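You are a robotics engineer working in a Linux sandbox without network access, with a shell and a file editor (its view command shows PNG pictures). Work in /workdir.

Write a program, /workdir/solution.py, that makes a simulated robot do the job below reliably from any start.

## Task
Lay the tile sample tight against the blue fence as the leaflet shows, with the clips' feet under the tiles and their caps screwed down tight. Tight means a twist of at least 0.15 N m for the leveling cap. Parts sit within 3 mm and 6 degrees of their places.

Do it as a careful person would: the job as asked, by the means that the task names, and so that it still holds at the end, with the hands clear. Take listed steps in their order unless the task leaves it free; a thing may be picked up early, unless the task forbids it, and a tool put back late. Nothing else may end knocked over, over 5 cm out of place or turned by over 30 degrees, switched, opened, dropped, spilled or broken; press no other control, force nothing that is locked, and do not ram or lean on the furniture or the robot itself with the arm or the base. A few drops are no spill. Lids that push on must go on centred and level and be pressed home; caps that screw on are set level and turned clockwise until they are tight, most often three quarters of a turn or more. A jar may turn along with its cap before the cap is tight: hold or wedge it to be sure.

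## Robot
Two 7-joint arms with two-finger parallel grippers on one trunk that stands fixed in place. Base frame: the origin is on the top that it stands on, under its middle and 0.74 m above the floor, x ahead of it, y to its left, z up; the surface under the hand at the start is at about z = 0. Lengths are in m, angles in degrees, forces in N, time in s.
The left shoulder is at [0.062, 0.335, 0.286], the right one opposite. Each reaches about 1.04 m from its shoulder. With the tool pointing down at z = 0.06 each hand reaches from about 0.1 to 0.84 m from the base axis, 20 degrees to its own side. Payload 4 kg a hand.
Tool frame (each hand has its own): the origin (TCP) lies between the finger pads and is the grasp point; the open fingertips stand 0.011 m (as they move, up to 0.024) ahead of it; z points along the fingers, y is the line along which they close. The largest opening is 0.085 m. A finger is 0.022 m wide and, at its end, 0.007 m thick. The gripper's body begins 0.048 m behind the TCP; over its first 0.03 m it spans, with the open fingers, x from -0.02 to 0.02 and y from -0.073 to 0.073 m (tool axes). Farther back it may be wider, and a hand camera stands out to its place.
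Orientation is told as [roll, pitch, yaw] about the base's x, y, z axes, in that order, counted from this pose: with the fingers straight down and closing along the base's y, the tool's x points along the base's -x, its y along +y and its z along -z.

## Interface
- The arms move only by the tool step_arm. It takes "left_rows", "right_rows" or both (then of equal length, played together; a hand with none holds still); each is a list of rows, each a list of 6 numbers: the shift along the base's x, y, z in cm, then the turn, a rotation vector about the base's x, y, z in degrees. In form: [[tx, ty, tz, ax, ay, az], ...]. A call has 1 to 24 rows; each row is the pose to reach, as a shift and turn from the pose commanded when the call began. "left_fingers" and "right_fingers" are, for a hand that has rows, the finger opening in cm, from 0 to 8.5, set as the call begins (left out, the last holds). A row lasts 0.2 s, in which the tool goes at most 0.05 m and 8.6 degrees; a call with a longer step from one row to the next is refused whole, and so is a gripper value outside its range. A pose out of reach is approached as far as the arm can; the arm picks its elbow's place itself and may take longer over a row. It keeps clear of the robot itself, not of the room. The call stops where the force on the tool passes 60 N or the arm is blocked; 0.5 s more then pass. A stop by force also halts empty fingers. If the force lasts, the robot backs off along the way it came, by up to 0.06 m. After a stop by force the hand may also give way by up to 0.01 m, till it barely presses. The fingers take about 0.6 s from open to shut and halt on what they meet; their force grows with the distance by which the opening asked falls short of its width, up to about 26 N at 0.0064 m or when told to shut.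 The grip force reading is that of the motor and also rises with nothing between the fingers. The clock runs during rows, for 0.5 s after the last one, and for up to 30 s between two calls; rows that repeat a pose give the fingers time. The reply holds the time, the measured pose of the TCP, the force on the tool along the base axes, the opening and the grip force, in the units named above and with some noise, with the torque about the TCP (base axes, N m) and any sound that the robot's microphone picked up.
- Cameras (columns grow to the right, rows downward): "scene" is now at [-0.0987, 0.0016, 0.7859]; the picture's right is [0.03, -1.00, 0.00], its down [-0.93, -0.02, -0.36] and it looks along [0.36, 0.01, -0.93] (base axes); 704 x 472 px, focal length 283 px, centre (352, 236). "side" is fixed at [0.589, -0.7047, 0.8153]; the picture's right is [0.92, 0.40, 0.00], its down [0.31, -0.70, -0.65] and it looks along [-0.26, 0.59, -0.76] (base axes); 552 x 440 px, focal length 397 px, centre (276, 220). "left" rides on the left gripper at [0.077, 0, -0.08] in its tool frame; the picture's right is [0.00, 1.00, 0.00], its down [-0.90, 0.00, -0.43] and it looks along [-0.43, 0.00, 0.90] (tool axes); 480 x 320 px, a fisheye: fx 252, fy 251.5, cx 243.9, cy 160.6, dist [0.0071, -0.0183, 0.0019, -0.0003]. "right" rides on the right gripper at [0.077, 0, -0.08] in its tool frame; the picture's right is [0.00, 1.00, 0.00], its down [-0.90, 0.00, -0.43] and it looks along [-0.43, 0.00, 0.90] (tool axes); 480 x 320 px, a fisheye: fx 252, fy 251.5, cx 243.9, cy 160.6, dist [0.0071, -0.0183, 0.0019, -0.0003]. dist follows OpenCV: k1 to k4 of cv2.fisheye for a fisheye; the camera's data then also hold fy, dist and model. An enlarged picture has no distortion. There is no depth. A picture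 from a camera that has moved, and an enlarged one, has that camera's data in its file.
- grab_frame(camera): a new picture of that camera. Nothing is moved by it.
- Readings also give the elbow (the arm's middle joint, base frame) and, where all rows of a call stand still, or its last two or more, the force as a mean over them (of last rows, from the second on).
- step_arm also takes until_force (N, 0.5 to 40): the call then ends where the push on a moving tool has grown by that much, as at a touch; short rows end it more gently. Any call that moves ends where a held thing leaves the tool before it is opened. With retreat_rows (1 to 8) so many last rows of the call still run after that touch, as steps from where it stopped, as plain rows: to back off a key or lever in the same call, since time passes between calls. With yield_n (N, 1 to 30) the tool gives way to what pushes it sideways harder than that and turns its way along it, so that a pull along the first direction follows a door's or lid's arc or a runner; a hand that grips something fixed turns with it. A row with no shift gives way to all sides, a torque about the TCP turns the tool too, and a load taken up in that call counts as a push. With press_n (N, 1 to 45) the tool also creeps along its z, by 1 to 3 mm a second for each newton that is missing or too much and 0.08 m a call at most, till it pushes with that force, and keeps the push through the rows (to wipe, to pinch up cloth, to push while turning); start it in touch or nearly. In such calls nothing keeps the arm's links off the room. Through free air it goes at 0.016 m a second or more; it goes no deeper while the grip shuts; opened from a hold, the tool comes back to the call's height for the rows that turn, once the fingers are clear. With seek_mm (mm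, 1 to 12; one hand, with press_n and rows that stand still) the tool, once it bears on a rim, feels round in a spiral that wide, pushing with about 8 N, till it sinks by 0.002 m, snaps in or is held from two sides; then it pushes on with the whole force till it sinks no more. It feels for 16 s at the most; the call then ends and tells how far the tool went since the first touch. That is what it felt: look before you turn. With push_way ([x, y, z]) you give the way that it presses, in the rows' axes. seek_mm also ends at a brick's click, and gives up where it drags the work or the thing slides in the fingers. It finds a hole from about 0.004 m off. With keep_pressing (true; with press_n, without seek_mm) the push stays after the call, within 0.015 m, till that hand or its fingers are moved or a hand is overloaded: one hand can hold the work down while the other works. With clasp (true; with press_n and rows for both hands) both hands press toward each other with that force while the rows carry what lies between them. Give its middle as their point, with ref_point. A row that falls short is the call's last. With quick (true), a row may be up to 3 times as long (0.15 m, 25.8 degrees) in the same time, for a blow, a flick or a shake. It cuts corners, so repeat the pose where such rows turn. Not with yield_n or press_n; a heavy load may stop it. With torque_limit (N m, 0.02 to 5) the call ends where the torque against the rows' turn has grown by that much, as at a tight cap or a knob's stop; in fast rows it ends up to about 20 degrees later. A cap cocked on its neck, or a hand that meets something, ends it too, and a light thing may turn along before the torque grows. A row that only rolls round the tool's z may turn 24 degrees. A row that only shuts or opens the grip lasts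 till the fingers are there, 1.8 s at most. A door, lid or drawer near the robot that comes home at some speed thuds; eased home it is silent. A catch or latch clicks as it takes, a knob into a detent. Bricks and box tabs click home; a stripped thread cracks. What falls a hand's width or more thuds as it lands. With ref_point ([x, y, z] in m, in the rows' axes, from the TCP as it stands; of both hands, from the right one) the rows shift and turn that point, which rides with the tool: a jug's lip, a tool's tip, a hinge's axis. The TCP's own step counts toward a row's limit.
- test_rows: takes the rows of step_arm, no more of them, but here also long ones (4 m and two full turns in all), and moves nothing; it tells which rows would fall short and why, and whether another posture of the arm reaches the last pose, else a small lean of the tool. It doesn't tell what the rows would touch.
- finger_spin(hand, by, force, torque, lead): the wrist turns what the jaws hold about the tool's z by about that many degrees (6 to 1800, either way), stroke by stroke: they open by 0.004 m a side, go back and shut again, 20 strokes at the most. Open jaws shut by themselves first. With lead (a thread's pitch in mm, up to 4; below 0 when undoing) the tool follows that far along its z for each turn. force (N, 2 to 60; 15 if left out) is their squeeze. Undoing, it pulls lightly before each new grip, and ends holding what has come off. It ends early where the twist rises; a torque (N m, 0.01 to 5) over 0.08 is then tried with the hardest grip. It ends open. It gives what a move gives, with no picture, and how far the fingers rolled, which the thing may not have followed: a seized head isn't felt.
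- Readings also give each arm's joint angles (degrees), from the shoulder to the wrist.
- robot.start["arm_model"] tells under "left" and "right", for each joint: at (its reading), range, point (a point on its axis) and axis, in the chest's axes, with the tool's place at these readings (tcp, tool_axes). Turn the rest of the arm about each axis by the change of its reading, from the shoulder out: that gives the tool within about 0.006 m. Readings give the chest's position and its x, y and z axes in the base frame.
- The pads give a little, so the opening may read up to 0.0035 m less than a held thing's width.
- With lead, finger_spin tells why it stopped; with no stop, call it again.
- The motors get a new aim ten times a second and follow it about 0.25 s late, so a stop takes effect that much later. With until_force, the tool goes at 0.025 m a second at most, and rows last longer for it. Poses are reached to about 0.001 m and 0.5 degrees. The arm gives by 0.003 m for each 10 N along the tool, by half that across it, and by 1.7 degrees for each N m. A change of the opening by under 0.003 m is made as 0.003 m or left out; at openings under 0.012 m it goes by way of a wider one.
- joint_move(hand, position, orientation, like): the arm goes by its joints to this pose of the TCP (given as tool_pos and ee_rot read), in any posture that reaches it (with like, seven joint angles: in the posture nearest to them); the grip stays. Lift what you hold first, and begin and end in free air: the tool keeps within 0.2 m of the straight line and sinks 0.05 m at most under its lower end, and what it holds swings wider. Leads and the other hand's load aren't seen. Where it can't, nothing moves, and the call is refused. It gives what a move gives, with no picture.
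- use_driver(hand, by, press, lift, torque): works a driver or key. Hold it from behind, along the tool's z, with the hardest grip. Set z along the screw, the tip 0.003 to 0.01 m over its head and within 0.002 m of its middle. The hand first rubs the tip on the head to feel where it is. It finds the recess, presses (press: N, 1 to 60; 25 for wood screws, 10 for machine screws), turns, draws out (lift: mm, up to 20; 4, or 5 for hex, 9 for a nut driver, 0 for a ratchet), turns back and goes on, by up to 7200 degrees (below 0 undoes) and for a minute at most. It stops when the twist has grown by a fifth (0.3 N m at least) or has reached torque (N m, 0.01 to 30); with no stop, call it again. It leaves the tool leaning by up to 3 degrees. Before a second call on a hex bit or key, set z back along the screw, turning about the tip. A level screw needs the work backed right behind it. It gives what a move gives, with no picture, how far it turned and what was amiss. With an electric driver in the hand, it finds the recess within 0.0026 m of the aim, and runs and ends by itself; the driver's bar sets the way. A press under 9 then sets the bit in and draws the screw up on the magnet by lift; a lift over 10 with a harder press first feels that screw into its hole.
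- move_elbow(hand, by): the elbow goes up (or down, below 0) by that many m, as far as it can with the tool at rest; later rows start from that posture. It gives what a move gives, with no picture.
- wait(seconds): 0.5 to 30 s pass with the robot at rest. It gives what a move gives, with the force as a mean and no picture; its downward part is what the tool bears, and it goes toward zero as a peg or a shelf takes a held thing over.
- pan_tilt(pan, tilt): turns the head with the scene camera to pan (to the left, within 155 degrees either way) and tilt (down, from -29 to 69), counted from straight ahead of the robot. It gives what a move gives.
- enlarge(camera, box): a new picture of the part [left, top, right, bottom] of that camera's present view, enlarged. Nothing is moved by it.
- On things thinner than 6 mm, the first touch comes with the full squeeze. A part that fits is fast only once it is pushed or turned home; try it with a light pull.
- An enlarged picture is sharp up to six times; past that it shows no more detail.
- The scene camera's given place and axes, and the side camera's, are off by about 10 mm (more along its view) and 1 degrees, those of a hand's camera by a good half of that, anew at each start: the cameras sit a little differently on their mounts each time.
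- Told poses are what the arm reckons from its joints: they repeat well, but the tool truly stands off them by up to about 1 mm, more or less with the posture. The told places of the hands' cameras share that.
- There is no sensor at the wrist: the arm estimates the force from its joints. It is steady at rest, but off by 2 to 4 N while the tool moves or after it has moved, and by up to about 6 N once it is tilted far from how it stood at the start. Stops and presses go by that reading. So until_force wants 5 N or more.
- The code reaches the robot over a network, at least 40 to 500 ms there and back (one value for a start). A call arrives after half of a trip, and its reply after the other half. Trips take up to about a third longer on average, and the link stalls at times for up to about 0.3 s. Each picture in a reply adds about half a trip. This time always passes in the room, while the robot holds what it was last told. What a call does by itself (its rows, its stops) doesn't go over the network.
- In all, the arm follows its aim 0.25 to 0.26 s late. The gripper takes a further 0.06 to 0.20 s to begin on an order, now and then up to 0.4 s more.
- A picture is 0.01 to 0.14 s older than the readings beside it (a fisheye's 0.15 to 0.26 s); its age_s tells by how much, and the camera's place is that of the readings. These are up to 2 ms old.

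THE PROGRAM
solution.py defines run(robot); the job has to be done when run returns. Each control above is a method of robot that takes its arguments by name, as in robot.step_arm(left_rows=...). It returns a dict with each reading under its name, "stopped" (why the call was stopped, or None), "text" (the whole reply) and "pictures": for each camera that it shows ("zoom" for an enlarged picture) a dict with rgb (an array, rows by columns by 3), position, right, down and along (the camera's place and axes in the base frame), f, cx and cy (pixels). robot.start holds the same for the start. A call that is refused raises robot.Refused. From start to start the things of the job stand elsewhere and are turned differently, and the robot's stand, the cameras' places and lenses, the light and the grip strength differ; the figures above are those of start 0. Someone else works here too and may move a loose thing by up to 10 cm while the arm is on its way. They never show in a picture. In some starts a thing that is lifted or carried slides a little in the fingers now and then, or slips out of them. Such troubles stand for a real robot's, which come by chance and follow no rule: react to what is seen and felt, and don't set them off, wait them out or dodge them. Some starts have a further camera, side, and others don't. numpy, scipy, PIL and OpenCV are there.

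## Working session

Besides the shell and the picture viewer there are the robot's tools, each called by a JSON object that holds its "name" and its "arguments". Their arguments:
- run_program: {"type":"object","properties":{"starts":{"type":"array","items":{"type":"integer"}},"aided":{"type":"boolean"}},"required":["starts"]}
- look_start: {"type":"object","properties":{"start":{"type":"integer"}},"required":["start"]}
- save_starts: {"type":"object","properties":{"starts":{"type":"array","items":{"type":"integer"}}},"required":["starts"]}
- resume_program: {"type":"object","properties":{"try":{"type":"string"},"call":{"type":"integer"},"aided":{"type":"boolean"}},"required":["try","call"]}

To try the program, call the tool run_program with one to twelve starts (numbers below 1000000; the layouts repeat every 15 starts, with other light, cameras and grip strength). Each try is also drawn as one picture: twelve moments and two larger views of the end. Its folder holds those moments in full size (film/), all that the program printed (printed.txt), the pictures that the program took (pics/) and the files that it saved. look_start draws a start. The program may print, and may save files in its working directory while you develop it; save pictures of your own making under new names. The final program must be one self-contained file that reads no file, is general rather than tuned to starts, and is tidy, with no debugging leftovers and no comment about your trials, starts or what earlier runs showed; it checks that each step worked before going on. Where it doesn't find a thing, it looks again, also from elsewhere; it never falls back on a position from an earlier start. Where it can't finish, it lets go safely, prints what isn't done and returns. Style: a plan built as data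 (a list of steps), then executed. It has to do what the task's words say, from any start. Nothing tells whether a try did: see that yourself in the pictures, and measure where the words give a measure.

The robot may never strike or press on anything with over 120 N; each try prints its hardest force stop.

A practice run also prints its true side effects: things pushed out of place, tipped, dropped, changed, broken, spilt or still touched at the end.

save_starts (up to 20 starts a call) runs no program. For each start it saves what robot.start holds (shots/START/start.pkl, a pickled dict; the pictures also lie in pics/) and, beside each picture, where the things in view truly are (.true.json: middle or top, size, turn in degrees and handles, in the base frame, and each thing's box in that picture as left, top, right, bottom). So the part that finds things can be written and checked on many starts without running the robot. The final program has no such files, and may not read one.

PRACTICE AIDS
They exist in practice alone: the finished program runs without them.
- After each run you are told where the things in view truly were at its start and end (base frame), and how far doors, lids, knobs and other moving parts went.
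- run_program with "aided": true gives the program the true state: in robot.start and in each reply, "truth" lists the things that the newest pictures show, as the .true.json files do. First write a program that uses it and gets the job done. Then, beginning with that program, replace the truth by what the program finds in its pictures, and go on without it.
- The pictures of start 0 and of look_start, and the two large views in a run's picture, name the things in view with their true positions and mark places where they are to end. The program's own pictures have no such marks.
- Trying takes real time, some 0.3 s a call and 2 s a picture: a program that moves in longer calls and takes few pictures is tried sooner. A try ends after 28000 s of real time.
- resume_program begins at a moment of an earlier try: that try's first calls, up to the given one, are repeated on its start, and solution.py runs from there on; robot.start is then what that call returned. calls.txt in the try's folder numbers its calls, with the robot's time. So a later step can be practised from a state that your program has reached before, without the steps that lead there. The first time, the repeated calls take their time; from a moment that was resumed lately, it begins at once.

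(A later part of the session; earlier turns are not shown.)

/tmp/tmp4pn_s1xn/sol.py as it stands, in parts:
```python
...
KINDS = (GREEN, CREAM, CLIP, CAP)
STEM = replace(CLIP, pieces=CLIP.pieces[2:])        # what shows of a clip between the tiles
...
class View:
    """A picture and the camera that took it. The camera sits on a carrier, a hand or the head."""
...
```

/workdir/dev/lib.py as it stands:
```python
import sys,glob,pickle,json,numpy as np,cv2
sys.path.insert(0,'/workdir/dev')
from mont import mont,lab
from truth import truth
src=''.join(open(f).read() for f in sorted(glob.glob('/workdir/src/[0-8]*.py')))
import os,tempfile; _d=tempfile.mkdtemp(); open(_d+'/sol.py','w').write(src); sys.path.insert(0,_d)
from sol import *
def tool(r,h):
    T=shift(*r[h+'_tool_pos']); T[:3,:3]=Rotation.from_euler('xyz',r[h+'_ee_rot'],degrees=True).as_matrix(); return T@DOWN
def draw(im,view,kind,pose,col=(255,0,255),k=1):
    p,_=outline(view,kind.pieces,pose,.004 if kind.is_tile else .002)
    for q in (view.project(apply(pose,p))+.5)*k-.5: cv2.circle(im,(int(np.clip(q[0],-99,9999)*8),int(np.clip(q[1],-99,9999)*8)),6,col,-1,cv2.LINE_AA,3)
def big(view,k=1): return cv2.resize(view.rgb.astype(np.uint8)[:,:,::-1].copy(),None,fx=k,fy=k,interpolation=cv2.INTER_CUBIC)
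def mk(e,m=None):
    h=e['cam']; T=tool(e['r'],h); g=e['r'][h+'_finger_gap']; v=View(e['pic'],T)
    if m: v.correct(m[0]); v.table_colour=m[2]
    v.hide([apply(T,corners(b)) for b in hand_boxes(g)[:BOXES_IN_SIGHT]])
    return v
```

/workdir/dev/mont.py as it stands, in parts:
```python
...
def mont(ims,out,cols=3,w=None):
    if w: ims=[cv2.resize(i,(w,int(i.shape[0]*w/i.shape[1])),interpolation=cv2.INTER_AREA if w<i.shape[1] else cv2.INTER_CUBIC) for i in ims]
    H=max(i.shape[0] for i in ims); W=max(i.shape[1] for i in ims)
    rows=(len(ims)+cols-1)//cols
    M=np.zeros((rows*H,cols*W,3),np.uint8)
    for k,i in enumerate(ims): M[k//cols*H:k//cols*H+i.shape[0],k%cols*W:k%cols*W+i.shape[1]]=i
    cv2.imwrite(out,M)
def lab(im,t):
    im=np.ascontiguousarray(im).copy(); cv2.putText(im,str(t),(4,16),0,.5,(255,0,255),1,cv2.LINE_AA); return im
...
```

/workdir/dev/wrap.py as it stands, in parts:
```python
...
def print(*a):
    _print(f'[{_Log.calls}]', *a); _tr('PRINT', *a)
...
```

```bash
cd /workdir && cut -c1-260 runs/018_start0/trace.txt | sed -n '1,400p' | grep -v "^[0-9]* grab\|^[0-9]* enlarge" | cut -c1-230 | head -150; tail -3 runs/018_start0/calls.txt
```

```text
===== step 0 look over the table call 0 t 0 real 0
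1 1s L survey>overview>park>withdraw>rise>glide>follow 3  [0.5423, 0.0309, 0.3212] [0.0, 0.0, 0.0] F [-1.1, 1.3, 0.1] Tz -0.25 g 0.0853 q [22, 39, -22, 51, 14, 92, 140]  
3 7s L survey>overview>park>withdraw>follow 24  [0.5187, 0.3712, 0.3307] [0.0, 0.2, 159.8] F [-0.4, -0.5, -0.5] Tz -0.12 g 0.0853 q [3, 20, 12, 77, -4, 83, 29]  
4 12s L survey>overview>park>withdraw>follow 23  [0.3361, 0.5613, 0.3392] [-0.1, -0.1, -50.2] F [-1.1, -0.2, -0.1] Tz 0.07 g 0.0853 q [-1, 8, 46, 94, -6, 80, -82]  
5 14s R survey>overview>park>mend_posture 0 {'hand': 'right', 'by': 0.2} [0.3744, -0.2671, 0.3232] [0.0, 0.0, -0.1] F [-0.1, 0.3, -0.6] Tz -0.03 g 0.0853 q [109, -10, 89, 103, 11, 77, 157]  
7 20s R survey>overview>park>withdraw>follow 24  [0.3891, -0.4195, 0.3316] [-0.2, -0.1, -159.6] F [0.5, 0.1, -1.3] Tz -0.02 g 0.0853 q [109, -6, 122, 99, 5, 78, 32]  
8 25s R survey>overview>park>withdraw>follow 23  [0.3355, -0.5617, 0.3396] [0.0, -0.3, 50.1] F [0.2, 0.2, -1.4] Tz -0.04 g 0.0853 q [106, -7, 146, 94, 4, 80, -91]  
9 pan_tilt survey>overview {'pan': 0, 'tilt': 68}
13 35s L survey>calibrate>view_point>travel>follow 18 {'left_fingers': 7.0} [0.3133, -0.0246, 0.2202] [0.1, 0.0, -119.8] F [-1.6, 0.3, 2.1] Tz -0.08 g 0.0704 q [61, 22, 9, 96, -4, 62, -111]  
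16 39s L survey>calibrate>view_point>travel>follow 16 {'left_fingers': 7.0} [0.3022, 0.0427, 0.22] [0.0, 0.2, 139.9] F [-1.6, 0.8, 1.6] Tz 0.04 g 0.0704 q [41, 15, -11, 106, 3, 59, -13]  
19 44s L survey>calibrate>view_point>travel>follow 19 {'left_fingers': 7.0} [0.3788, 0.0089, 0.2203] [-0.2, 0.1, 20.2] F [-3.3, -0.2, 1.9] Tz 0.05 g 0.0704 q [23, 28, -34, 92, 16, 65, 100]  
22 47s L survey>calibrate>view_point>travel>follow 7 {'left_fingers': 7.0} [0.4161, -0.1645, 0.0953] [0.2, -0.2, 19.8] F [-2.8, 0.0, 1.0] Tz -0.1 g 0.0704 q [42, 55, -27, 65, 25, 66, 91]  
25 50s L survey>calibrate>view_point>travel>follow 8 {'left_fingers': 7.0} [0.3878, 0.0784, 0.0949] [0.0, 0.0, 40.1] F [-2.1, -0.3, 1.0] Tz -0.07 g 0.0704 q [20, 33, -24, 110, 20, 41, 84]  
28 56s L survey>calibrate>view_point>travel>follow 21 {'left_fingers': 7.0} [0.3545, 0.0653, 0.0947] [-0.2, -0.2, -179.8] F [-0.8, 0.1, 0.6] Tz 0.07 g 0.0704 q [53, 30, 15, 114, -12, 39, -30]  
31 59s L survey>calibrate>view_point>travel>follow 7 {'left_fingers': 7.0} [0.196, 0.0712, 0.0955] [0.3, 0.3, -140.1] F [-0.8, 0.2, -0.3] Tz -0.06 g 0.0704 q [84, 21, 27, 133, -18, 30, -82]  
34 64s L survey>calibrate>view_point>travel>park>follow 17  [0.3356, 0.5617, 0.3397] [0.1, -0.3, -50.0] F [-0.8, -0.1, 1.8] Tz -0.06 g 0.0704 q [18, 12, 73, 95, -12, 82, -74]  
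35 test_rows right survey>calibrate>view_point>travel>can_follow right hand would fall short: row 16, 17, 18 (row 16: joint 1 at its end (1 is at the shoulder); short by 0.012 m and 1.0 degrees; another posture of the arm reaches 
36 test_rows right survey>calibrate>view_point>travel>can_follow right hand would fall short: row 15, 16 (row 15: joint 1 at its end (1 is at the shoulder); short by 0.036 m and 3.0 degrees; another posture of the arm reaches the 
37 test_rows right survey>calibrate>view_point>travel>can_follow right hand would fall short: row 17, 18, 19, 20 (row 17: joint 1 at its end (1 is at the shoulder); short by 0.007 m and 1.0 degrees; another posture of the arm reac
38 test_rows right survey>calibrate>view_point>travel>can_follow right hand would fall short: row 16, 17, 18 (row 16: joint 1 at its end (1 is at the shoulder); short by 0.012 m and 1.0 degrees; another posture of the arm reaches 
40 71s R survey>calibrate>view_point>travel>follow 17 {'right_fingers': 7.0} [0.3159, 0.0326, 0.2205] [0.1, 0.2, 119.9] F [-0.9, 0.3, -2.3] Tz 0.12 g 0.07 q [81, 26, 38, 95, -17, 65, -98]  
43 75s R survey>calibrate>view_point>travel>follow 16 {'right_fingers': 7.0} [0.3041, -0.0351, 0.2198] [0.1, 0.0, -140.0] F [0.4, 0.5, -3.1] Tz -0.13 g 0.07 q [64, 16, 17, 106, -5, 59, -5]  
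46 80s R survey>calibrate>view_point>travel>follow 19 {'right_fingers': 7.0} [0.38, -0.0216, 0.2202] [-0.2, 0.1, -19.8] F [0.8, 0.5, -0.9] Tz -0.13 g 0.07 q [40, 23, -5, 94, 2, 63, 114]  
49 83s R survey>calibrate>view_point>travel>follow 7 {'right_fingers': 7.0} [0.4132, -0.183, 0.0947] [-0.3, 0.0, -40.2] F [0.8, 0.1, -1.4] Tz 0.02 g 0.07 q [24, 28, 2, 116, -1, 37, 119]  
52 86s R survey>calibrate>view_point>travel>follow 8 {'right_fingers': 7.0} [0.3928, 0.0598, 0.0951] [0.1, 0.0, -19.9] F [-0.2, 0.4, -2.0] Tz -0.05 g 0.07 q [48, 40, -2, 90, 2, 50, 109]  
55 92s R survey>calibrate>view_point>travel>follow 24 {'right_fingers': 7.0} [0.3549, 0.0653, 0.0954] [0.0, -0.1, 180.0] F [0.9, 0.3, -1.1] Tz -0.02 g 0.07 q [78, 43, 40, 95, -33, 54, -26]  
57 94s R survey>calibrate>view_point>travel>mend_posture 0 {'hand': 'right', 'by': 0.2} [0.355, 0.0655, 0.0955] [0.0, -0.1, -180.0] F [1.2, -0.1, -2.3] Tz -0.03 g 0.07 q [59, 38, 9, 94, -7, 48, -47]  
59 97s R survey>calibrate>view_point>travel>follow 7 {'right_fingers': 7.0} [0.1959, 0.0953, 0.0951] [0.2, -0.2, 139.8] F [0.6, -0.4, -1.4] Tz 0.01 g 0.0704 q [85, 34, 20, 104, -16, 44, -97]  
62 102s R survey>overview>park>follow 22  [0.3355, -0.5616, 0.3397] [0.0, 0.2, 50.1] F [-0.5, 1.1, -0.8] Tz -0.02 g 0.07 q [11, 10, 61, 94, -8, 81, -79]  
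63 pan_tilt survey>overview {'pan': 0, 'tilt': 68}
   laid [] loose [('gr', [0.076, 0.122]), ('gr', [0.235, 0.362]), ('gr', [0.376, 0.371]), ('gr', [0.361, 0.195]), ('cr', [0.491, 0.302]), ('cl', [0.338, -0.501]), ('cl', [0.333, -0.413]), ('cl', [0.216, -0.241]), ('cl', [0.071, -0
   boards [([0.3876, 0.0739], np.float64(-179.81), [0.0035, 0.0016, -0.0098], [-0.18, 0.0, -0.1], [125.59375, 116.6611328125, 97.5625]), ([0.3881, 0.0737], np.float64(-179.91), [-0.0022, 0.005, 0.0031], [-0.1, -0.3, 0.46], [127.65
===== step 1 lay a green tile against the fence call 65 t 104 real 93
67 112s L lay_tile>fetch>approach>travel>follow 9 {'left_fingers': 6.8} [0.3754, 0.3705, 0.0998] [-0.3, 0.2, -70.9] F [-0.9, 1.2, 1.2] Tz -0.05 g 0.0672 q [30, 28, 50, 128, -34, 39, -65]  
69 114s L lay_tile>fetch>take>follow 6 {'left_fingers': 6.8} [0.3784, 0.3721, 0.0336] [0.2, 0.0, -70.4] F [-1.5, -0.1, 1.6] Tz 0.0 g 0.0672 q [19, 36, 36, 131, -49, 27, -52]  
    fit green tile agree 0.97 sight 1.00 moved [0.0, -0.5, 0.0] [0.0, 0.0, 0.1] err [-0.2, -1.1, -0.0] yaw -0.0 tilt 0.0/0
71 116s L lay_tile>fetch>take>settle>glide>follow 2  [0.3782, 0.3722, 0.0322] [0.2, 0.0, -69.8] F [-2.0, -0.8, 1.1] Tz 0.02 g 0.0672 q [19, 36, 36, 131, -50, 27, -52]  
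72 117s L lay_tile>fetch>take>lower>bear 3 {'until_force': 6.0} [0.3775, 0.3721, 0.0225] [0.2, 0.0, -69.8] F [-1.9, -0.2, 2.4] Tz 0.17 g 0.0672 q [17, 37, 34, 131, -52, 25, -50]  
73 119s L lay_tile>fetch>take>fingers 1 {'left_fingers': 0} [0.3779, 0.372, 0.0227] [-0.3, 0.1, -69.7] F [-1.8, 0.3, 1.5] Tz 0.1 g 0.0496 q [17, 38, 34, 131, -51, 26, -51]  
74 120s L lay_tile>fetch>take>rise>glide>follow 5  [0.3782, 0.3723, 0.0954] [-0.2, 0.1, -69.8] F [-1.7, 1.1, -0.2] Tz -0.23 g 0.0496 q [29, 28, 49, 128, -35, 38, -65]  
75 122s L lay_tile>carry>travel>mend_posture 0 {'hand': 'left', 'by': 0.2} [0.3782, 0.3725, 0.0953] [-0.2, 0.1, -69.7] F [-1.4, 1.9, -0.4] Tz -0.14 g 0.0496 q [13, 24, 27, 127, -20, 33, -82]  
77 128s L lay_tile>carry>travel>follow 24  [0.3536, 0.0936, 0.0936] [0.3, -0.4, 124.8] F [-1.1, -0.4, 0.0] Tz 0.25 g 0.0496 q [25, 29, -18, 116, 14, 37, 2]  
78 130s L lay_tile>carry>travel>follow 6  [0.3469, 0.0067, 0.094] [0.3, 0.0, 90.5] F [-1.7, -0.3, -0.2] Tz 0.02 g 0.0496 q [30, 36, -27, 106, 22, 44, 21]  
    fit green tile agree 0.93 sight 0.59 moved [0.0, -2.0, -1.6] [-0.3, -0.0, 0.0] err [-0.2, 0.0, -1.1] yaw 0.3 tilt 0.3/1
80 131s L lay_tile>set_down>settle>glide>follow 4  [0.3454, 0.0076, 0.0536] [0.3, -0.5, 90.1] F [-1.1, 0.5, 1.4] Tz 0.13 g 0.0496 q [32, 40, -24, 107, 25, 38, 18]  
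81 132s L lay_tile>set_down>settle>glide>follow 2  [0.3457, 0.0074, 0.0545] [0.2, -0.5, 90.6] F [-1.2, 0.9, 0.8] Tz 0.02 g 0.0496 q [32, 40, -24, 107, 25, 38, 18]  
82 134s L lay_tile>set_down>lower>bear 4 {'until_force': 6.0} [0.346, 0.0075, 0.0392] [0.0, -0.2, 90.7] F [0.3, 1.4, 1.2] Tz 0.12 g 0.0496 q [33, 41, -23, 108, 26, 36, 17]  
83 136s L lay_tile>release>fingers 1 {'left_fingers': 5.66} [0.3459, 0.0074, 0.0391] [0.0, -0.2, 90.7] F [0.5, 1.3, 2.1] Tz 0.14 g 0.0573 q [33, 42, -23, 108, 26, 36, 17]  
84 137s L lay_tile>rise>glide>follow 4  [0.3462, 0.0075, 0.0913] [0.0, -0.2, 90.7] F [-0.7, 1.0, 1.0] Tz -0.13 g 0.0573 q [30, 36, -26, 106, 22, 44, 20]  
86 141s L lay_tile>seat>push>shove>travel>follow 18 {'left_fingers': 7.0} [0.3044, 0.0073, 0.0464] [0.0, 0.1, -179.9] F [-2.0, 0.0, 2.6] Tz 0.08 g 0.07 q [52, 36, -1, 114, 1, 30, -54]  
87 143s L lay_tile>seat>push>shove>lower>bear 3 {'until_force': 6.0} [0.3046, 0.0071, 0.0351] [0.0, 0.1, -179.9] F [-2.0, 0.0, 2.5] Tz 0.14 g 0.07 q [52, 37, -1, 114, 1, 28, -54]  
88 145s L lay_tile>seat>push>shove>bear 7 {'until_force': 20} [0.3272, 0.0077, 0.0355] [0.0, 0.0, 180.0] F [-5.9, 2.3, 2.2] Tz 0.06 g 0.07 q [49, 38, -1, 111, 2, 30, -52]  
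89 146s L lay_tile>seat>push>shove>bear 2  [0.3244, 0.0078, 0.0355] [0.0, 0.1, -179.9] F [-1.7, 1.1, 1.2] Tz 0.08 g 0.07 q [50, 38, -1, 112, 2, 30, -52]  
90 147s L lay_tile>seat>push>shove>travel>rise>glide>follow 4  [0.3241, 0.0078, 0.0881] [0.0, 0.1, -179.9] F [-1.0, 0.9, -0.8] Tz -0.24 g 0.07 q [50, 32, -1, 110, 1, 38, -52]  
92 152s L lay_tile>seat>push>shove>travel>follow 17 {'left_fingers': 2.0} [0.3625, -0.0729, 0.0538] [-0.2, -0.2, 90.2] F [-2.1, -0.1, 2.4] Tz 0.03 g 0.02 q [39, 46, -24, 93, 24, 46, 17]  
93 153s L lay_tile>seat>push>shove>lower>bear 3 {'until_force': 6.0} [0.3628, -0.073, 0.0422] [-0.2, -0.2, 90.1] F [-1.9, 0.6, 1.4] Tz 0.15 g 0.02 q [39, 47, -23, 93, 24, 45, 17]  
94 154s L lay_tile>seat>push>shove>bear 4 {'until_force': 20} [0.3631, -0.0605, 0.0436] [-0.3, 0.2, 90.1] F [-3.0, -2.6, 0.4] Tz -0.12 g 0.02 q [38, 46, -23, 96, 25, 43, 17]  
95 155s L lay_tile>seat>push>shove>bear 1  [0.362, -0.0632, 0.0428] [-0.2, -0.2, 90.2] F [-2.0, 1.4, 1.4] Tz -0.06 g 0.02 q [38, 46, -23, 95, 24, 44, 17]  
96 157s L lay_tile>seat>inspect_tiles>view_point>travel>rise>glide>follow 4  [0.3625, -0.0634, 0.0962] [-0.2, -0.2, 90.2] F [-1.2, 0.8, 0.0] Tz -0.05 g 0.02 q [37, 42, -25, 93, 22, 51, 19]  
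98 160s L lay_tile>seat>inspect_tiles>view_point>travel>follow 14 {'left_fingers': 7.0} [0.3429, 0.0112, 0.1002] [0.4, 0.2, -180.0] F [-0.7, -0.3, 1.1] Tz 0.06 g 0.0704 q [47, 31, -2, 108, 1, 41, -49]  
    fit green tile agree 1.00 sight 1.00 moved [0.0, -0.4, 0.0] [0.0, 0.0, 0.1] err [-0.2, -2.0, 0.5] yaw 0.3 tilt 0.0/0
   laid [('gr', [-0.0, 0.4, 0.0], np.float64(0.1))] loose [('gr', [0.236, 0.363]), ('cr', [0.492, 0.307]), ('gr', [0.076, 0.122]), ('gr', [0.361, 0.195]), ('cl', [0.338, -0.501]), ('cl', [0.333, -0.413]), ('cl', [0.216, -0.241]), 
===== step 2 lay a green tile against the fence call 99 t 160 real 137
101 163s L lay_tile>fetch>approach>travel>follow 10 {'left_fingers': 6.8} [0.3619, 0.1947, 0.1005] [-0.2, 0.2, 118.8] F [-1.4, -0.6, 2.5] Tz 0.03 g 0.0672 q [9, 24, -20, 124, 14, 33, 22]  
103 166s L lay_tile>fetch>take>follow 6 {'left_fingers': 6.8} [0.3618, 0.1956, 0.032] [-0.1, -0.3, 118.9] F [-1.2, 2.6, 0.2] Tz 0.1 g 0.0672 q [14, 34, -13, 128, 22, 21, 15]  
    fit green tile agree 0.83 sight 1.00 moved [-0.4, 0.7, 0.0] [0.0, 0.0, 0.2] err [-0.4, -1.9, 0.0] yaw 0.1 tilt 0.0/0
105 167s L lay_tile>fetch>take>settle>glide>follow 2  [0.3623, 0.1962, 0.0329] [0.0, 0.0, 119.3] F [-2.3, 1.2, 1.4] Tz -0.01 g 0.0672 q [14, 34, -14, 128, 22, 20, 15]  
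106 168s L lay_tile>fetch>take>settle>glide>follow 2  [0.361, 0.1963, 0.033] [0.0, 0.0, 119.3] F [-2.6, 1.4, 2.0] Tz -0.07 g 0.0672 q [14, 34, -14, 128, 22, 20, 15]  
107 170s L lay_tile>fetch>take>settle>glide>follow 2  [0.3619, 0.1952, 0.0327] [0.0, 0.0, 118.8] F [-3.3, 1.5, 0.8] Tz -0.06 g 0.0672 q [14, 34, -14, 128, 22, 20, 15]  
108 171s L lay_tile>fetch>take>settle>glide>follow 2  [0.362, 0.1965, 0.0326] [0.0, 0.0, 119.3] F [-3.8, 1.6, 0.7] Tz -0.03 g 0.0672 q [14, 34, -14, 128, 22, 20, 15]  
109 172s L lay_tile>fetch>take>lower>bear 3 {'until_force': 6.0} [0.3613, 0.1962, 0.0227] [0.0, 0.0, 119.2] F [-0.7, 2.3, 2.7] Tz 0.13 g 0.0672 q [14, 35, -12, 128, 23, 18, 14]  
110 174s L lay_tile>fetch>take>fingers 1 {'left_fingers': 0} [0.3612, 0.1963, 0.0227] [0.1, 0.0, 119.2] F [-0.5, 2.0, 2.4] Tz 0.11 g 0.0496 q [14, 35, -12, 128, 23, 18, 15]  
111 175s L lay_tile>fetch>take>rise>glide>follow 5  [0.3607, 0.1965, 0.0945] [0.1, 0.0, 119.2] F [-1.1, 0.4, -2.0] Tz -0.07 g 0.0496 q [8, 25, -21, 125, 16, 33, 20]  
113 178s L lay_tile>carry>travel>follow 10  [0.3479, -0.1175, 0.0945] [0.0, 0.2, 90.4] F [-1.3, 0.2, -0.3] Tz -0.04 g 0.0496 q [42, 45, -26, 85, 22, 54, 16]  
    fit green tile agree 0.97 sight 0.57 moved [-0.1, 1.0, -0.2] [1.6, 0.0, -0.0] err [-0.2, 0.2, -0.4] yaw 0.3 tilt 1.4/0
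115 180s L lay_tile>set_down>settle>glide>follow 4  [0.3462, -0.1183, 0.0526] [0.0, 1.4, 90.4] F [-0.2, 1.3, -1.1] Tz 0.04 g 0.0496 q [43, 48, -24, 88, 24, 47, 14]  
116 181s L lay_tile>set_down>settle>glide>follow 2  [0.346, -0.1193, 0.0528] [0.0, 1.4, 90.4] F [-1.1, 0.7, -0.7] Tz 0.02 g 0.0496 q [43, 48, -24, 88, 24, 48, 14]  
117 182s L lay_tile>set_down>lower>bear 4 {'until_force': 6.0} [0.3464, -0.1198, 0.0393] [0.1, 1.3, 90.3] F [-1.1, 1.6, 2.7] Tz 0.19 g 0.0496 q [43, 50, -24, 88, 24, 46, 14]  
118 184s L lay_tile>release>fingers 1 {'left_fingers': 5.66} [0.3462, -0.1199, 0.038] [0.1, 1.9, 90.4] F [-1.2, 1.0, -0.4] Tz 0.21 g 0.0573 q [43, 50, -24, 89, 24, 45, 14]  
119 185s L lay_tile>rise>glide>follow 4  [0.3461, -0.1197, 0.0918] [0.1, 2.0, 90.4] F [-2.0, 0.0, -1.1] Tz -0.17 g 0.0573 q [42, 45, -26, 87, 22, 52, 16]  
121 189s L lay_tile>seat>push>shove>travel>follow 18 {'left_fingers': 7.0} [0.3052, -0.1179, 0.046] [0.0, -0.3, 180.0] F [-1.5, -0.4, 2.2] Tz 0.08 g 0.07 q [60, 45, -1, 92, 1, 43, -62]  
122 191s L lay_tile>seat>push>shove>lower>bear 3 {'until_force': 6.0} [0.3055, -0.118, 0.0349] [-0.1, -0.4, 180.0] F [0.1, 0.1, 2.3] Tz 0.08 g 0.07 q [60, 46, -1, 92, 1, 42, -62]  
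123 192s L lay_tile>seat>push>shove>bear 6 {'until_force': 20} [0.3275, -0.1174, 0.035] [-0.1, -0.5, 180.0] F [-7.3, 0.6, 3.0] Tz -0.04 g 0.07 q [58, 47, -1, 90, 1, 44, -59]  
124 194s L lay_tile>seat>push>shove>bear 2  [0.3244, -0.1174, 0.0347] [0.0, -0.3, -180.0] F [-2.4, 0.3, 0.7] Tz -0.01 g 0.07 q [58, 47, -1, 90, 1, 43, -60]  
125 195s L lay_tile>seat>push>shove>travel>rise>glide>follow 4  [0.3239, -0.1177, 0.0885] [0.0, -0.3, 180.0] F [-1.4, 0.7, -0.8] Tz 0.08 g 0.07 q [58, 42, -1, 88, 0, 50, -60]  
127 199s L lay_tile>seat>push>shove>travel>follow 17 {'left_fingers': 2.0} [0.364, -0.1974, 0.0547] [-0.1, -0.1, 90.2] F [-1.7, 1.2, 0.7] Tz 0.02 g 0.02 q [49, 57, -23, 67, 22, 60, 16]  
128 201s L lay_tile>seat>push>shove>lower>bear 4 {'until_force': 6.0} [0.3639, -0.197, 0.0416] [-0.1, -0.1, 90.2] F [-1.3, 0.3, 2.1] Tz 0.05 g 0.02 q [49, 58, -23, 67, 23, 59, 16]  
129 202s L lay_tile>seat>push>shove>bear 4 {'until_force': 20} [0.364, -0.1852, 0.0425] [-0.1, 0.1, 90.2] F [-0.7, -2.4, 0.1] Tz -0.05 g 0.02 q [48, 56, -23, 71, 23, 57, 16]  
130 203s L lay_tile>seat>push>shove>bear 2  [0.3638, -0.1892, 0.0421] [-0.1, -0.1, 90.2] F [-1.0, 1.6, 1.6] Tz -0.05 g 0.02 q [49, 57, -23, 69, 23, 58, 16]  
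131 205s L lay_tile>seat>inspect_tiles>view_point>travel>rise>glide>follow 4  [0.3642, -0.1894, 0.0965] [-0.1, 0.0, 90.2] F [-1.6, 3.3, 1.0] Tz -0.05 g 0.02 q [48, 53, -24, 67, 21, 64, 17]  
133 208s L lay_tile>seat>inspect_tiles>view_point>travel>follow 14 {'left_fingers': 7.0} [0.3431, -0.1139, 0.0999] [0.2, 0.1, -179.9] F [-2.5, 0.2, 1.8] Tz -0.05 g 0.0704 q [56, 41, -2, 87, 1, 52, -58]  
    fit green tile agree 1.00 sight 1.00 moved [-0.3, 0.1, 0.0] [0.0, 0.0, 0.3] err [-0.1, -1.5, 0.5] yaw 0.5 tilt 0.0/0
   laid [('gr', [-0.0, 0.4, 0.0], np.float64(0.1)), ('gr', [0.3, -0.1, 0.0], np.float64(0.3))] loose [('cr', [0.491, 0.302]), ('gr', [0.236, 0.363]), ('gr', [0.076, 0.122]), ('cl', [0.338, -0.501]), ('cl', [0.333, -0.413]), ('cl',
===== step 3 slide a clip under the first row call 134 t 208 real 175
136 213s L set_clip>fetch>approach>travel>follow 18 {'left_fingers': 3.4} [0.071, -0.1305, 0.1066] [-0.4, -0.1, 61.7] F [0.7, 0.5, 0.2] Tz 0.01 g 0.0344 q [68, 38, -32, 99, 26, 50, 6]  
138 216s L set_clip>fetch>take>follow 4 {'left_fingers': 3.4} [0.0697, -0.1295, 0.0747] [0.0, 0.1, 67.5] F [0.6, 2.4, 0.8] Tz 0.03 g 0.0344 q [70, 41, -29, 101, 27, 45, 0]  
    fit clip agree 0.97 sight 1.00 moved [-0.2, 0.4, 0.0] [0.0, 0.0, -1.2] err [-0.4, -0.6, 0.0] yaw 0.4 tilt 0.0/0
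140 217s L set_clip>fetch>take>settle>glide>follow 2  [0.0696, -0.1297, 0.0752] [0.0, 0.1, 66.5] F [1.1, 2.2, 0.0] Tz 0.0 g 0.0344 q [70, 41, -30, 101, 27, 45, 1]  
141 220s L set_clip>fetch>take>lower>bear 9 {'until_force': 6.0} [0.0697, -0.1295, 0.0418] [0.0, 0.0, 66.5] F [-0.3, 2.2, 0.2] Tz 0.15 g 0.0344 q [71, 44, -27, 102, 29, 40, -1]  
142 221s L set_clip>fetch>take>fingers 1 {'left_fingers': 0} [0.0697, -0.1295, 0.0417] [0.0, 0.1, 66.5] F [-0.3, 2.2, 0.3] Tz 0.14 g 0.0097 q [71, 44, -27, 102, 30, 40, -1]  
143 222s L set_clip>fetch>take>rise>glide>follow 5  [0.0698, -0.1291, 0.1138] [0.0, 0.1, 66.5] F [-1.0, -0.7, 1.8] Tz -0.26 g 0.0097 q [67, 38, -33, 99, 26, 51, 2]  
145 227s L set_clip>carry>travel>follow 18  [0.3121, 0.0106, 0.1142] [0.3, 0.2, -179.6] F [-1.4, 0.4, 0.6] Tz 0.02 g 0.0097 q [49, 28, -3, 110, 2, 41, -54]  
    fit clip agree 0.62 sight 0.51 moved [-2.5, -0.7, -0.7] [0.0, -0.3, -5.6] err [-2.2, -0.2, -1.3] yaw -5.3 tilt 0.5/0
147 229s L set_clip>set_down>settle>glide>follow 4  [0.3155, 0.0097, 0.0699] [0.0, -0.5, -174.5] F [-1.3, 0.6, 2.3] Tz 0.01 g 0.0097 q [50, 33, -1, 112, 1, 35, -57]  
148 230s L set_clip>set_down>settle>glide>follow 2  [0.3157, 0.0093, 0.0713] [0.0, -0.5, -174.0] F [-1.6, 0.0, 1.1] Tz -0.08 g 0.0097 q [50, 33, -1, 112, 0, 35, -58]  
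149 231s L set_clip>set_down>settle>glide>follow 2  [0.3155, 0.0083, 0.0701] [0.1, 0.0, -174.0] F [-0.8, 0.8, 0.1] Tz 0.0 g 0.0097 q [51, 33, -1, 112, 1, 35, -58]  
150 232s L set_clip>set_down>settle>glide>follow 2  [0.3151, 0.0099, 0.0709] [0.0, -0.5, -173.9] F [-0.6, -0.8, -0.6] Tz -0.05 g 0.0097 q [50, 33, -1, 112, 0, 35, -58]  
151 234s L set_clip>set_down>lower>bear 5 {'until_force': 6.0} [0.3151, 0.0095, 0.0574] [0.0, -0.5, -174.0] F [-1.7, -0.2, 1.3] Tz 0.15 g 0.0097 q [50, 35, -1, 112, 0, 33, -58] stopped in row 5 (left hand): the force on the tool c
152 234s L set_clip>set_down>lower>bear 1  [0.3151, 0.0093, 0.0583] [0.0, -0.5, -174.0] F [-1.7, 0.4, -0.5] Tz 0.08 g 0.0097 q [50, 35, -1, 112, 0, 33, -58]  
153 236s L set_clip>set_down>lower>bear 2 {'until_force': 6.0} [0.3154, 0.0092, 0.0574] [0.0, -0.5, -174.0] F [-1.4, 0.5, 0.2] Tz 0.04 g 0.0097 q [50, 35, -1, 112, 0, 33, -58] stopped in row 2 (left hand): the force on the tool ch
154 237s L set_clip>bear 1  [0.3149, 0.0097, 0.061] [0.0, -0.5, -174.0] F [-1.9, -0.1, -1.0] Tz -0.1 g 0.0097 q [50, 34, -1, 112, 0, 34, -58]  
155 238s L set_clip>set_down>settle>glide>follow 2  [0.3156, 0.0085, 0.0619] [0.1, -0.2, -174.3] F [-1.0, 0.6, -1.0] Tz -0.1 g 0.0097 q [50, 34, -1, 112, 1, 34, -58]  
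156 239s L set_clip>set_down>lower>bear 2 {'until_force': 6.0} [0.316, 0.0081, 0.057] [0.1, -0.2, -174.3] F [-0.3, 0.2, 1.6] Tz 0.1 g 0.0097 q [50, 35, -1, 112, 1, 33, -58] stopped in row 2 (left hand): the force on the tool chang
157 240s L set_clip>set_down>lower>bear 1  [0.3158, 0.0082, 0.058] [0.1, -0.2, -174.3] F [0.3, 0.0, 1.5] Tz -0.01 g 0.0097 q [50, 35, -1, 112, 1, 33, -58]  
158 241s L set_clip>set_down>lower>bear 2 {'until_force': 6.0} [0.3153, 0.008, 0.0571] [0.1, -0.2, -174.3] F [0.4, 0.2, 1.0] Tz -0.03 g 0.0097 q [51, 35, -1, 112, 1, 33, -58] stopped in row 2 (left hand): the force on the tool cha
159 242s L set_clip>bear 2  [0.315, 0.0086, 0.0611] [0.1, -0.2, -174.3] F [0.4, 1.2, -1.1] Tz -0.2 g 0.0097 q [50, 34, -1, 112, 1, 33, -58]  
160 243s L set_clip>set_down>settle>glide>follow 2  [0.3153, 0.0099, 0.0613] [0.1, -0.2, -174.3] F [-0.6, 0.2, -0.3] Tz -0.07 g 0.0097 q [50, 34, -1, 112, 1, 33, -58]  
161 244s L set_clip>set_down>settle>glide>follow 2  [0.3154, 0.0098, 0.0614] [0.1, -0.2, -173.8] F [-0.3, 0.1, 0.0] Tz -0.06 g 0.0097 q [50, 34, -1, 112, 1, 33, -58]  
162 245s L set_clip>set_down>settle>glide>follow 2  [0.3155, 0.0109, 0.0617] [0.1, -0.2, -174.3] F [-1.2, 0.0, 0.0] Tz -0.07 g 0.0097 q [50, 34, -1, 112, 1, 33, -57]  
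163 246s L set_clip>set_down>settle>glide>follow 2  [0.3155, 0.0098, 0.0616] [0.1, -0.2, -174.3] F [-0.1, 0.9, 0.0] Tz -0.08 g 0.0097 q [50, 34, -1, 112, 1, 33, -58]  
164 248s L set_clip>set_down>lower>bear 2 {'until_force': 6.0} [0.3157, 0.0097, 0.0572] [0.1, -0.2, -174.3] F [-1.2, 0.9, 0.3] Tz 0.08 g 0.0097 q [50, 35, -1, 112, 1, 33, -58] stopped in row 2 (left hand): the force on the tool ch
165 249s L set_clip>set_down>lower>bear 1  [0.3156, 0.0107, 0.0581] [0.1, -0.2, -174.3] F [-1.3, 0.3, -1.2] Tz -0.03 g 0.0097 q [50, 35, -1, 113, 1, 33, -57]  
166 250s L set_clip>set_down>lower>bear 2 {'until_force': 6.0} [0.3159, 0.0104, 0.0568] [0.1, -0.2, -174.3] F [-0.7, 1.0, 0.1] Tz 0.02 g 0.0097 q [50, 35, -1, 113, 1, 33, -57] stopped in row 2 (left hand): the force on the tool ch
167 251s L set_clip>bear 2  [0.3154, 0.0106, 0.0606] [0.1, -0.2, -174.3] F [-1.3, 1.7, -0.6] Tz -0.11 g 0.0097 q [50, 34, -1, 112, 1, 33, -57]  
168 252s L set_clip>set_down>settle>glide>follow 2  [0.3156, 0.0073, 0.0618] [0.0, -0.7, -173.8] F [-1.0, 2.0, 0.7] Tz -0.1 g 0.0097 q [50, 35, -1, 112, 0, 34, -58]  
169 253s L set_clip>set_down>settle>glide>follow 2  [0.3155, 0.0072, 0.0619] [0.1, -0.2, -174.3] F [-1.0, 1.4, 1.5] Tz -0.04 g 0.0097 q [51, 34, -1, 112, 1, 34, -58]  
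170 254s L set_clip>set_down>settle>glide>follow 2  [0.3155, 0.0073, 0.0618] [0.1, -0.2, -174.3] F [-0.9, 1.4, 1.4] Tz -0.04 g 0.0097 q [51, 34, -1, 112, 1, 34, -58]  
171 255s L set_clip>set_down>lower>bear 2 {'until_force': 6.0} [0.3148, 0.0078, 0.0572] [0.1, -0.2, -174.3] F [-0.8, 1.0, 2.7] Tz 0.09 g 0.0097 q [51, 35, -1, 112, 1, 33, -58] stopped in row 2 (left hand): the force on the tool ch
172 256s L set_clip>set_down>lower>bear 1  [0.3146, 0.0079, 0.0576] [0.1, -0.2, -174.3] F [-0.8, 0.8, 2.6] Tz -0.02 g 0.0097 q [51, 35, -1, 112, 1, 33, -58]  
173 257s L set_clip>set_down>lower>bear 1 {'until_force': 6.0} [0.3149, 0.0075, 0.0569] [0.1, -0.2, -174.3] F [-1.4, 1.2, 2.7] Tz 0.03 g 0.0097 q [51, 35, -1, 112, 1, 33, -58] stopped in row 1 (left hand): the force on the tool ch
174 258s L set_clip>bear 1  [0.3147, 0.0076, 0.0611] [0.1, -0.2, -174.3] F [-2.5, 1.0, 0.9] Tz -0.09 g 0.0097 q [51, 34, -1, 112, 1, 33, -58]  
175 259s L set_clip>set_down>settle>glide>follow 2  [0.3159, 0.0105, 0.0612] [0.1, -0.2, -173.8] F [-2.3, -0.1, 2.3] Tz 0.06 g 0.0097 q [50, 34, -1, 112, 0, 33, -58]  
176 260s L set_clip>set_down>settle>glide>follow 2  [0.3153, 0.0111, 0.0622] [0.1, -0.2, -174.3] F [-2.5, -0.1, 2.8] Tz -0.08 g 0.0097 q [50, 34, -1, 112, 1, 33, -57]  
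177 262s L set_clip>set_down>lower>bear 2 {'until_force': 6.0} [0.3154, 0.0115, 0.0566] [0.1, -0.2, -174.3] F [-0.4, 0.2, 4.6] Tz 0.1 g 0.0097 q [50, 35, -1, 113, 1, 32, -57] stopped in row 2 (left hand): the force on the tool cha
178 262s L set_clip>bear 1  [0.3154, 0.0115, 0.0566] [0.1, -0.2, -174.3] F [-0.3, 0.2, 4.3] Tz 0.11 g 0.0097 q [50, 35, -1, 113, 1, 32, -57]  
179 264s L set_clip>release>fingers 1 {'left_fingers': 2.07} [0.3151, 0.0119, 0.0567] [0.1, -0.2, -174.3] F [-1.4, 0.8, 2.6] Tz 0.02 g 0.0204 q [50, 35, -1, 113, 1, 32, -57]  
180 265s L set_clip>fingers 1 {'left_fingers': 0} [0.3151, 0.0118, 0.0568] [0.1, -0.2, -174.3] F [-1.3, 0.8, 2.7] Tz 0.04 g 0.0097 q [50, 35, -1, 113, 1, 32, -57]  
181 267s L set_clip>bear 8 {'until_force': 15} [0.338, 0.0122, 0.0567] [0.0, -0.2, -174.3] F [-3.3, -0.4, 1.9] Tz -0.01 g 0.0097 q [48, 36, -1, 110, 1, 34, -55]  
182 268s L set_clip>fingers 1 {'left_fingers': 2.07} [0.3388, 0.0117, 0.0573] [-0.1, -0.2, -174.3] F [-3.5, -0.5, 1.0] Tz 0.01 g 0.0204 q [48, 36, -1, 110, 1, 34, -55]  
183 270s L set_clip>rise>glide>follow 3  [0.3385, 0.0114, 0.096] [0.0, -0.2, -174.3] F [-2.0, 2.2, -0.9] Tz -0.06 g 0.0204 q [48, 32, -1, 108, 1, 41, -55]  
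    fit clip agree 0.50 sight 1.00 moved [-3.4, -1.3, 0.0] [0.0, 0.0, 3.2] err [0.4, -2.1, -0.0] yaw 4.4 tilt 0.0/0
   laid [('gr', [0.3, -0.1, 0.0], np.float64(0.3)), ('cl', [0.0, 0.0, 0.0], np.float64(0.0))] loose [('cl', [0.216, -0.241]), ('cr', [0.491, 0.302]), ('gr', [0.236, 0.363]), ('gr', [0.076, 0.122]), ('cl', [0.338, -0.501]), ('cl', 
PRINT Could not slide a clip under the first row: the clip's foot didn't go under the tile.
PRINT Not done: slide a clip under the first row; slide a clip under the first row; lay the cream tile; slide a clip under the cream tile; slide a clip under the cream tile; lay a green tile in the last row; lay a green tile in th
182 268.5 s step_arm
183 269.8 s step_arm
184 269.9 s enlarge
```

```bash
cd /workdir && cat > dev/show.py <<'EOF'
from lib import *
def load(run):
    run=glob.glob(f'/workdir/runs/{int(run):03d}_*')[0] if str(run).isdigit() else run
    V,F=pickle.load(open(run+'/log.pkl','rb')); out={}
    for e in V:
        v=View.__new__(View); v.__dict__.update(e['view']); v.rgb=cv2.imdecode(e['png'],1).astype(np.float32); v.clear=cv2.imdecode(e['clear'],0).astype(np.float32); v.maps={}
        v.where=e['where']; v.truth=e['truth']; v.fits=[f for f in F if f[0]==e['call']]; out[e['call']]=v
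    return out
KS=(*KINDS,STEM)
def render(v,k=1,init=True):
    im=big(v,k); m=cv2.resize(v.clear,None,fx=k,fy=k)<.5; im[m]=(im[m]*.6+[40,0,0]).astype(np.uint8)
    for f in v.fits:
        if init: draw(im,v,KS[f[1]],f[2],(255,255,0),k)
        draw(im,v,KS[f[1]],f[3],k=k)
    return im
if __name__=='__main__':
    V=load(sys.argv[1])
    if len(sys.argv)<3:
        print([(c,v.where.split('>')[-3:-1]) for c,v in V.items()]); sys.exit()
    sel=eval(sys.argv[2]) if sys.argv[2][0] in '[r(' else [c for c,v in V.items() if sys.argv[2] in v.where]
    mont([lab(render(V[c]),c) for c in sel if c in V],'v/a.png',int(sys.argv[3]) if len(sys.argv)>3 else 3,int(sys.argv[4]) if len(sys.argv)>4 else None)
EOF
python3 dev/show.py 18 "[137,139,146,184,79,114]"
```

```text
(no output)
```

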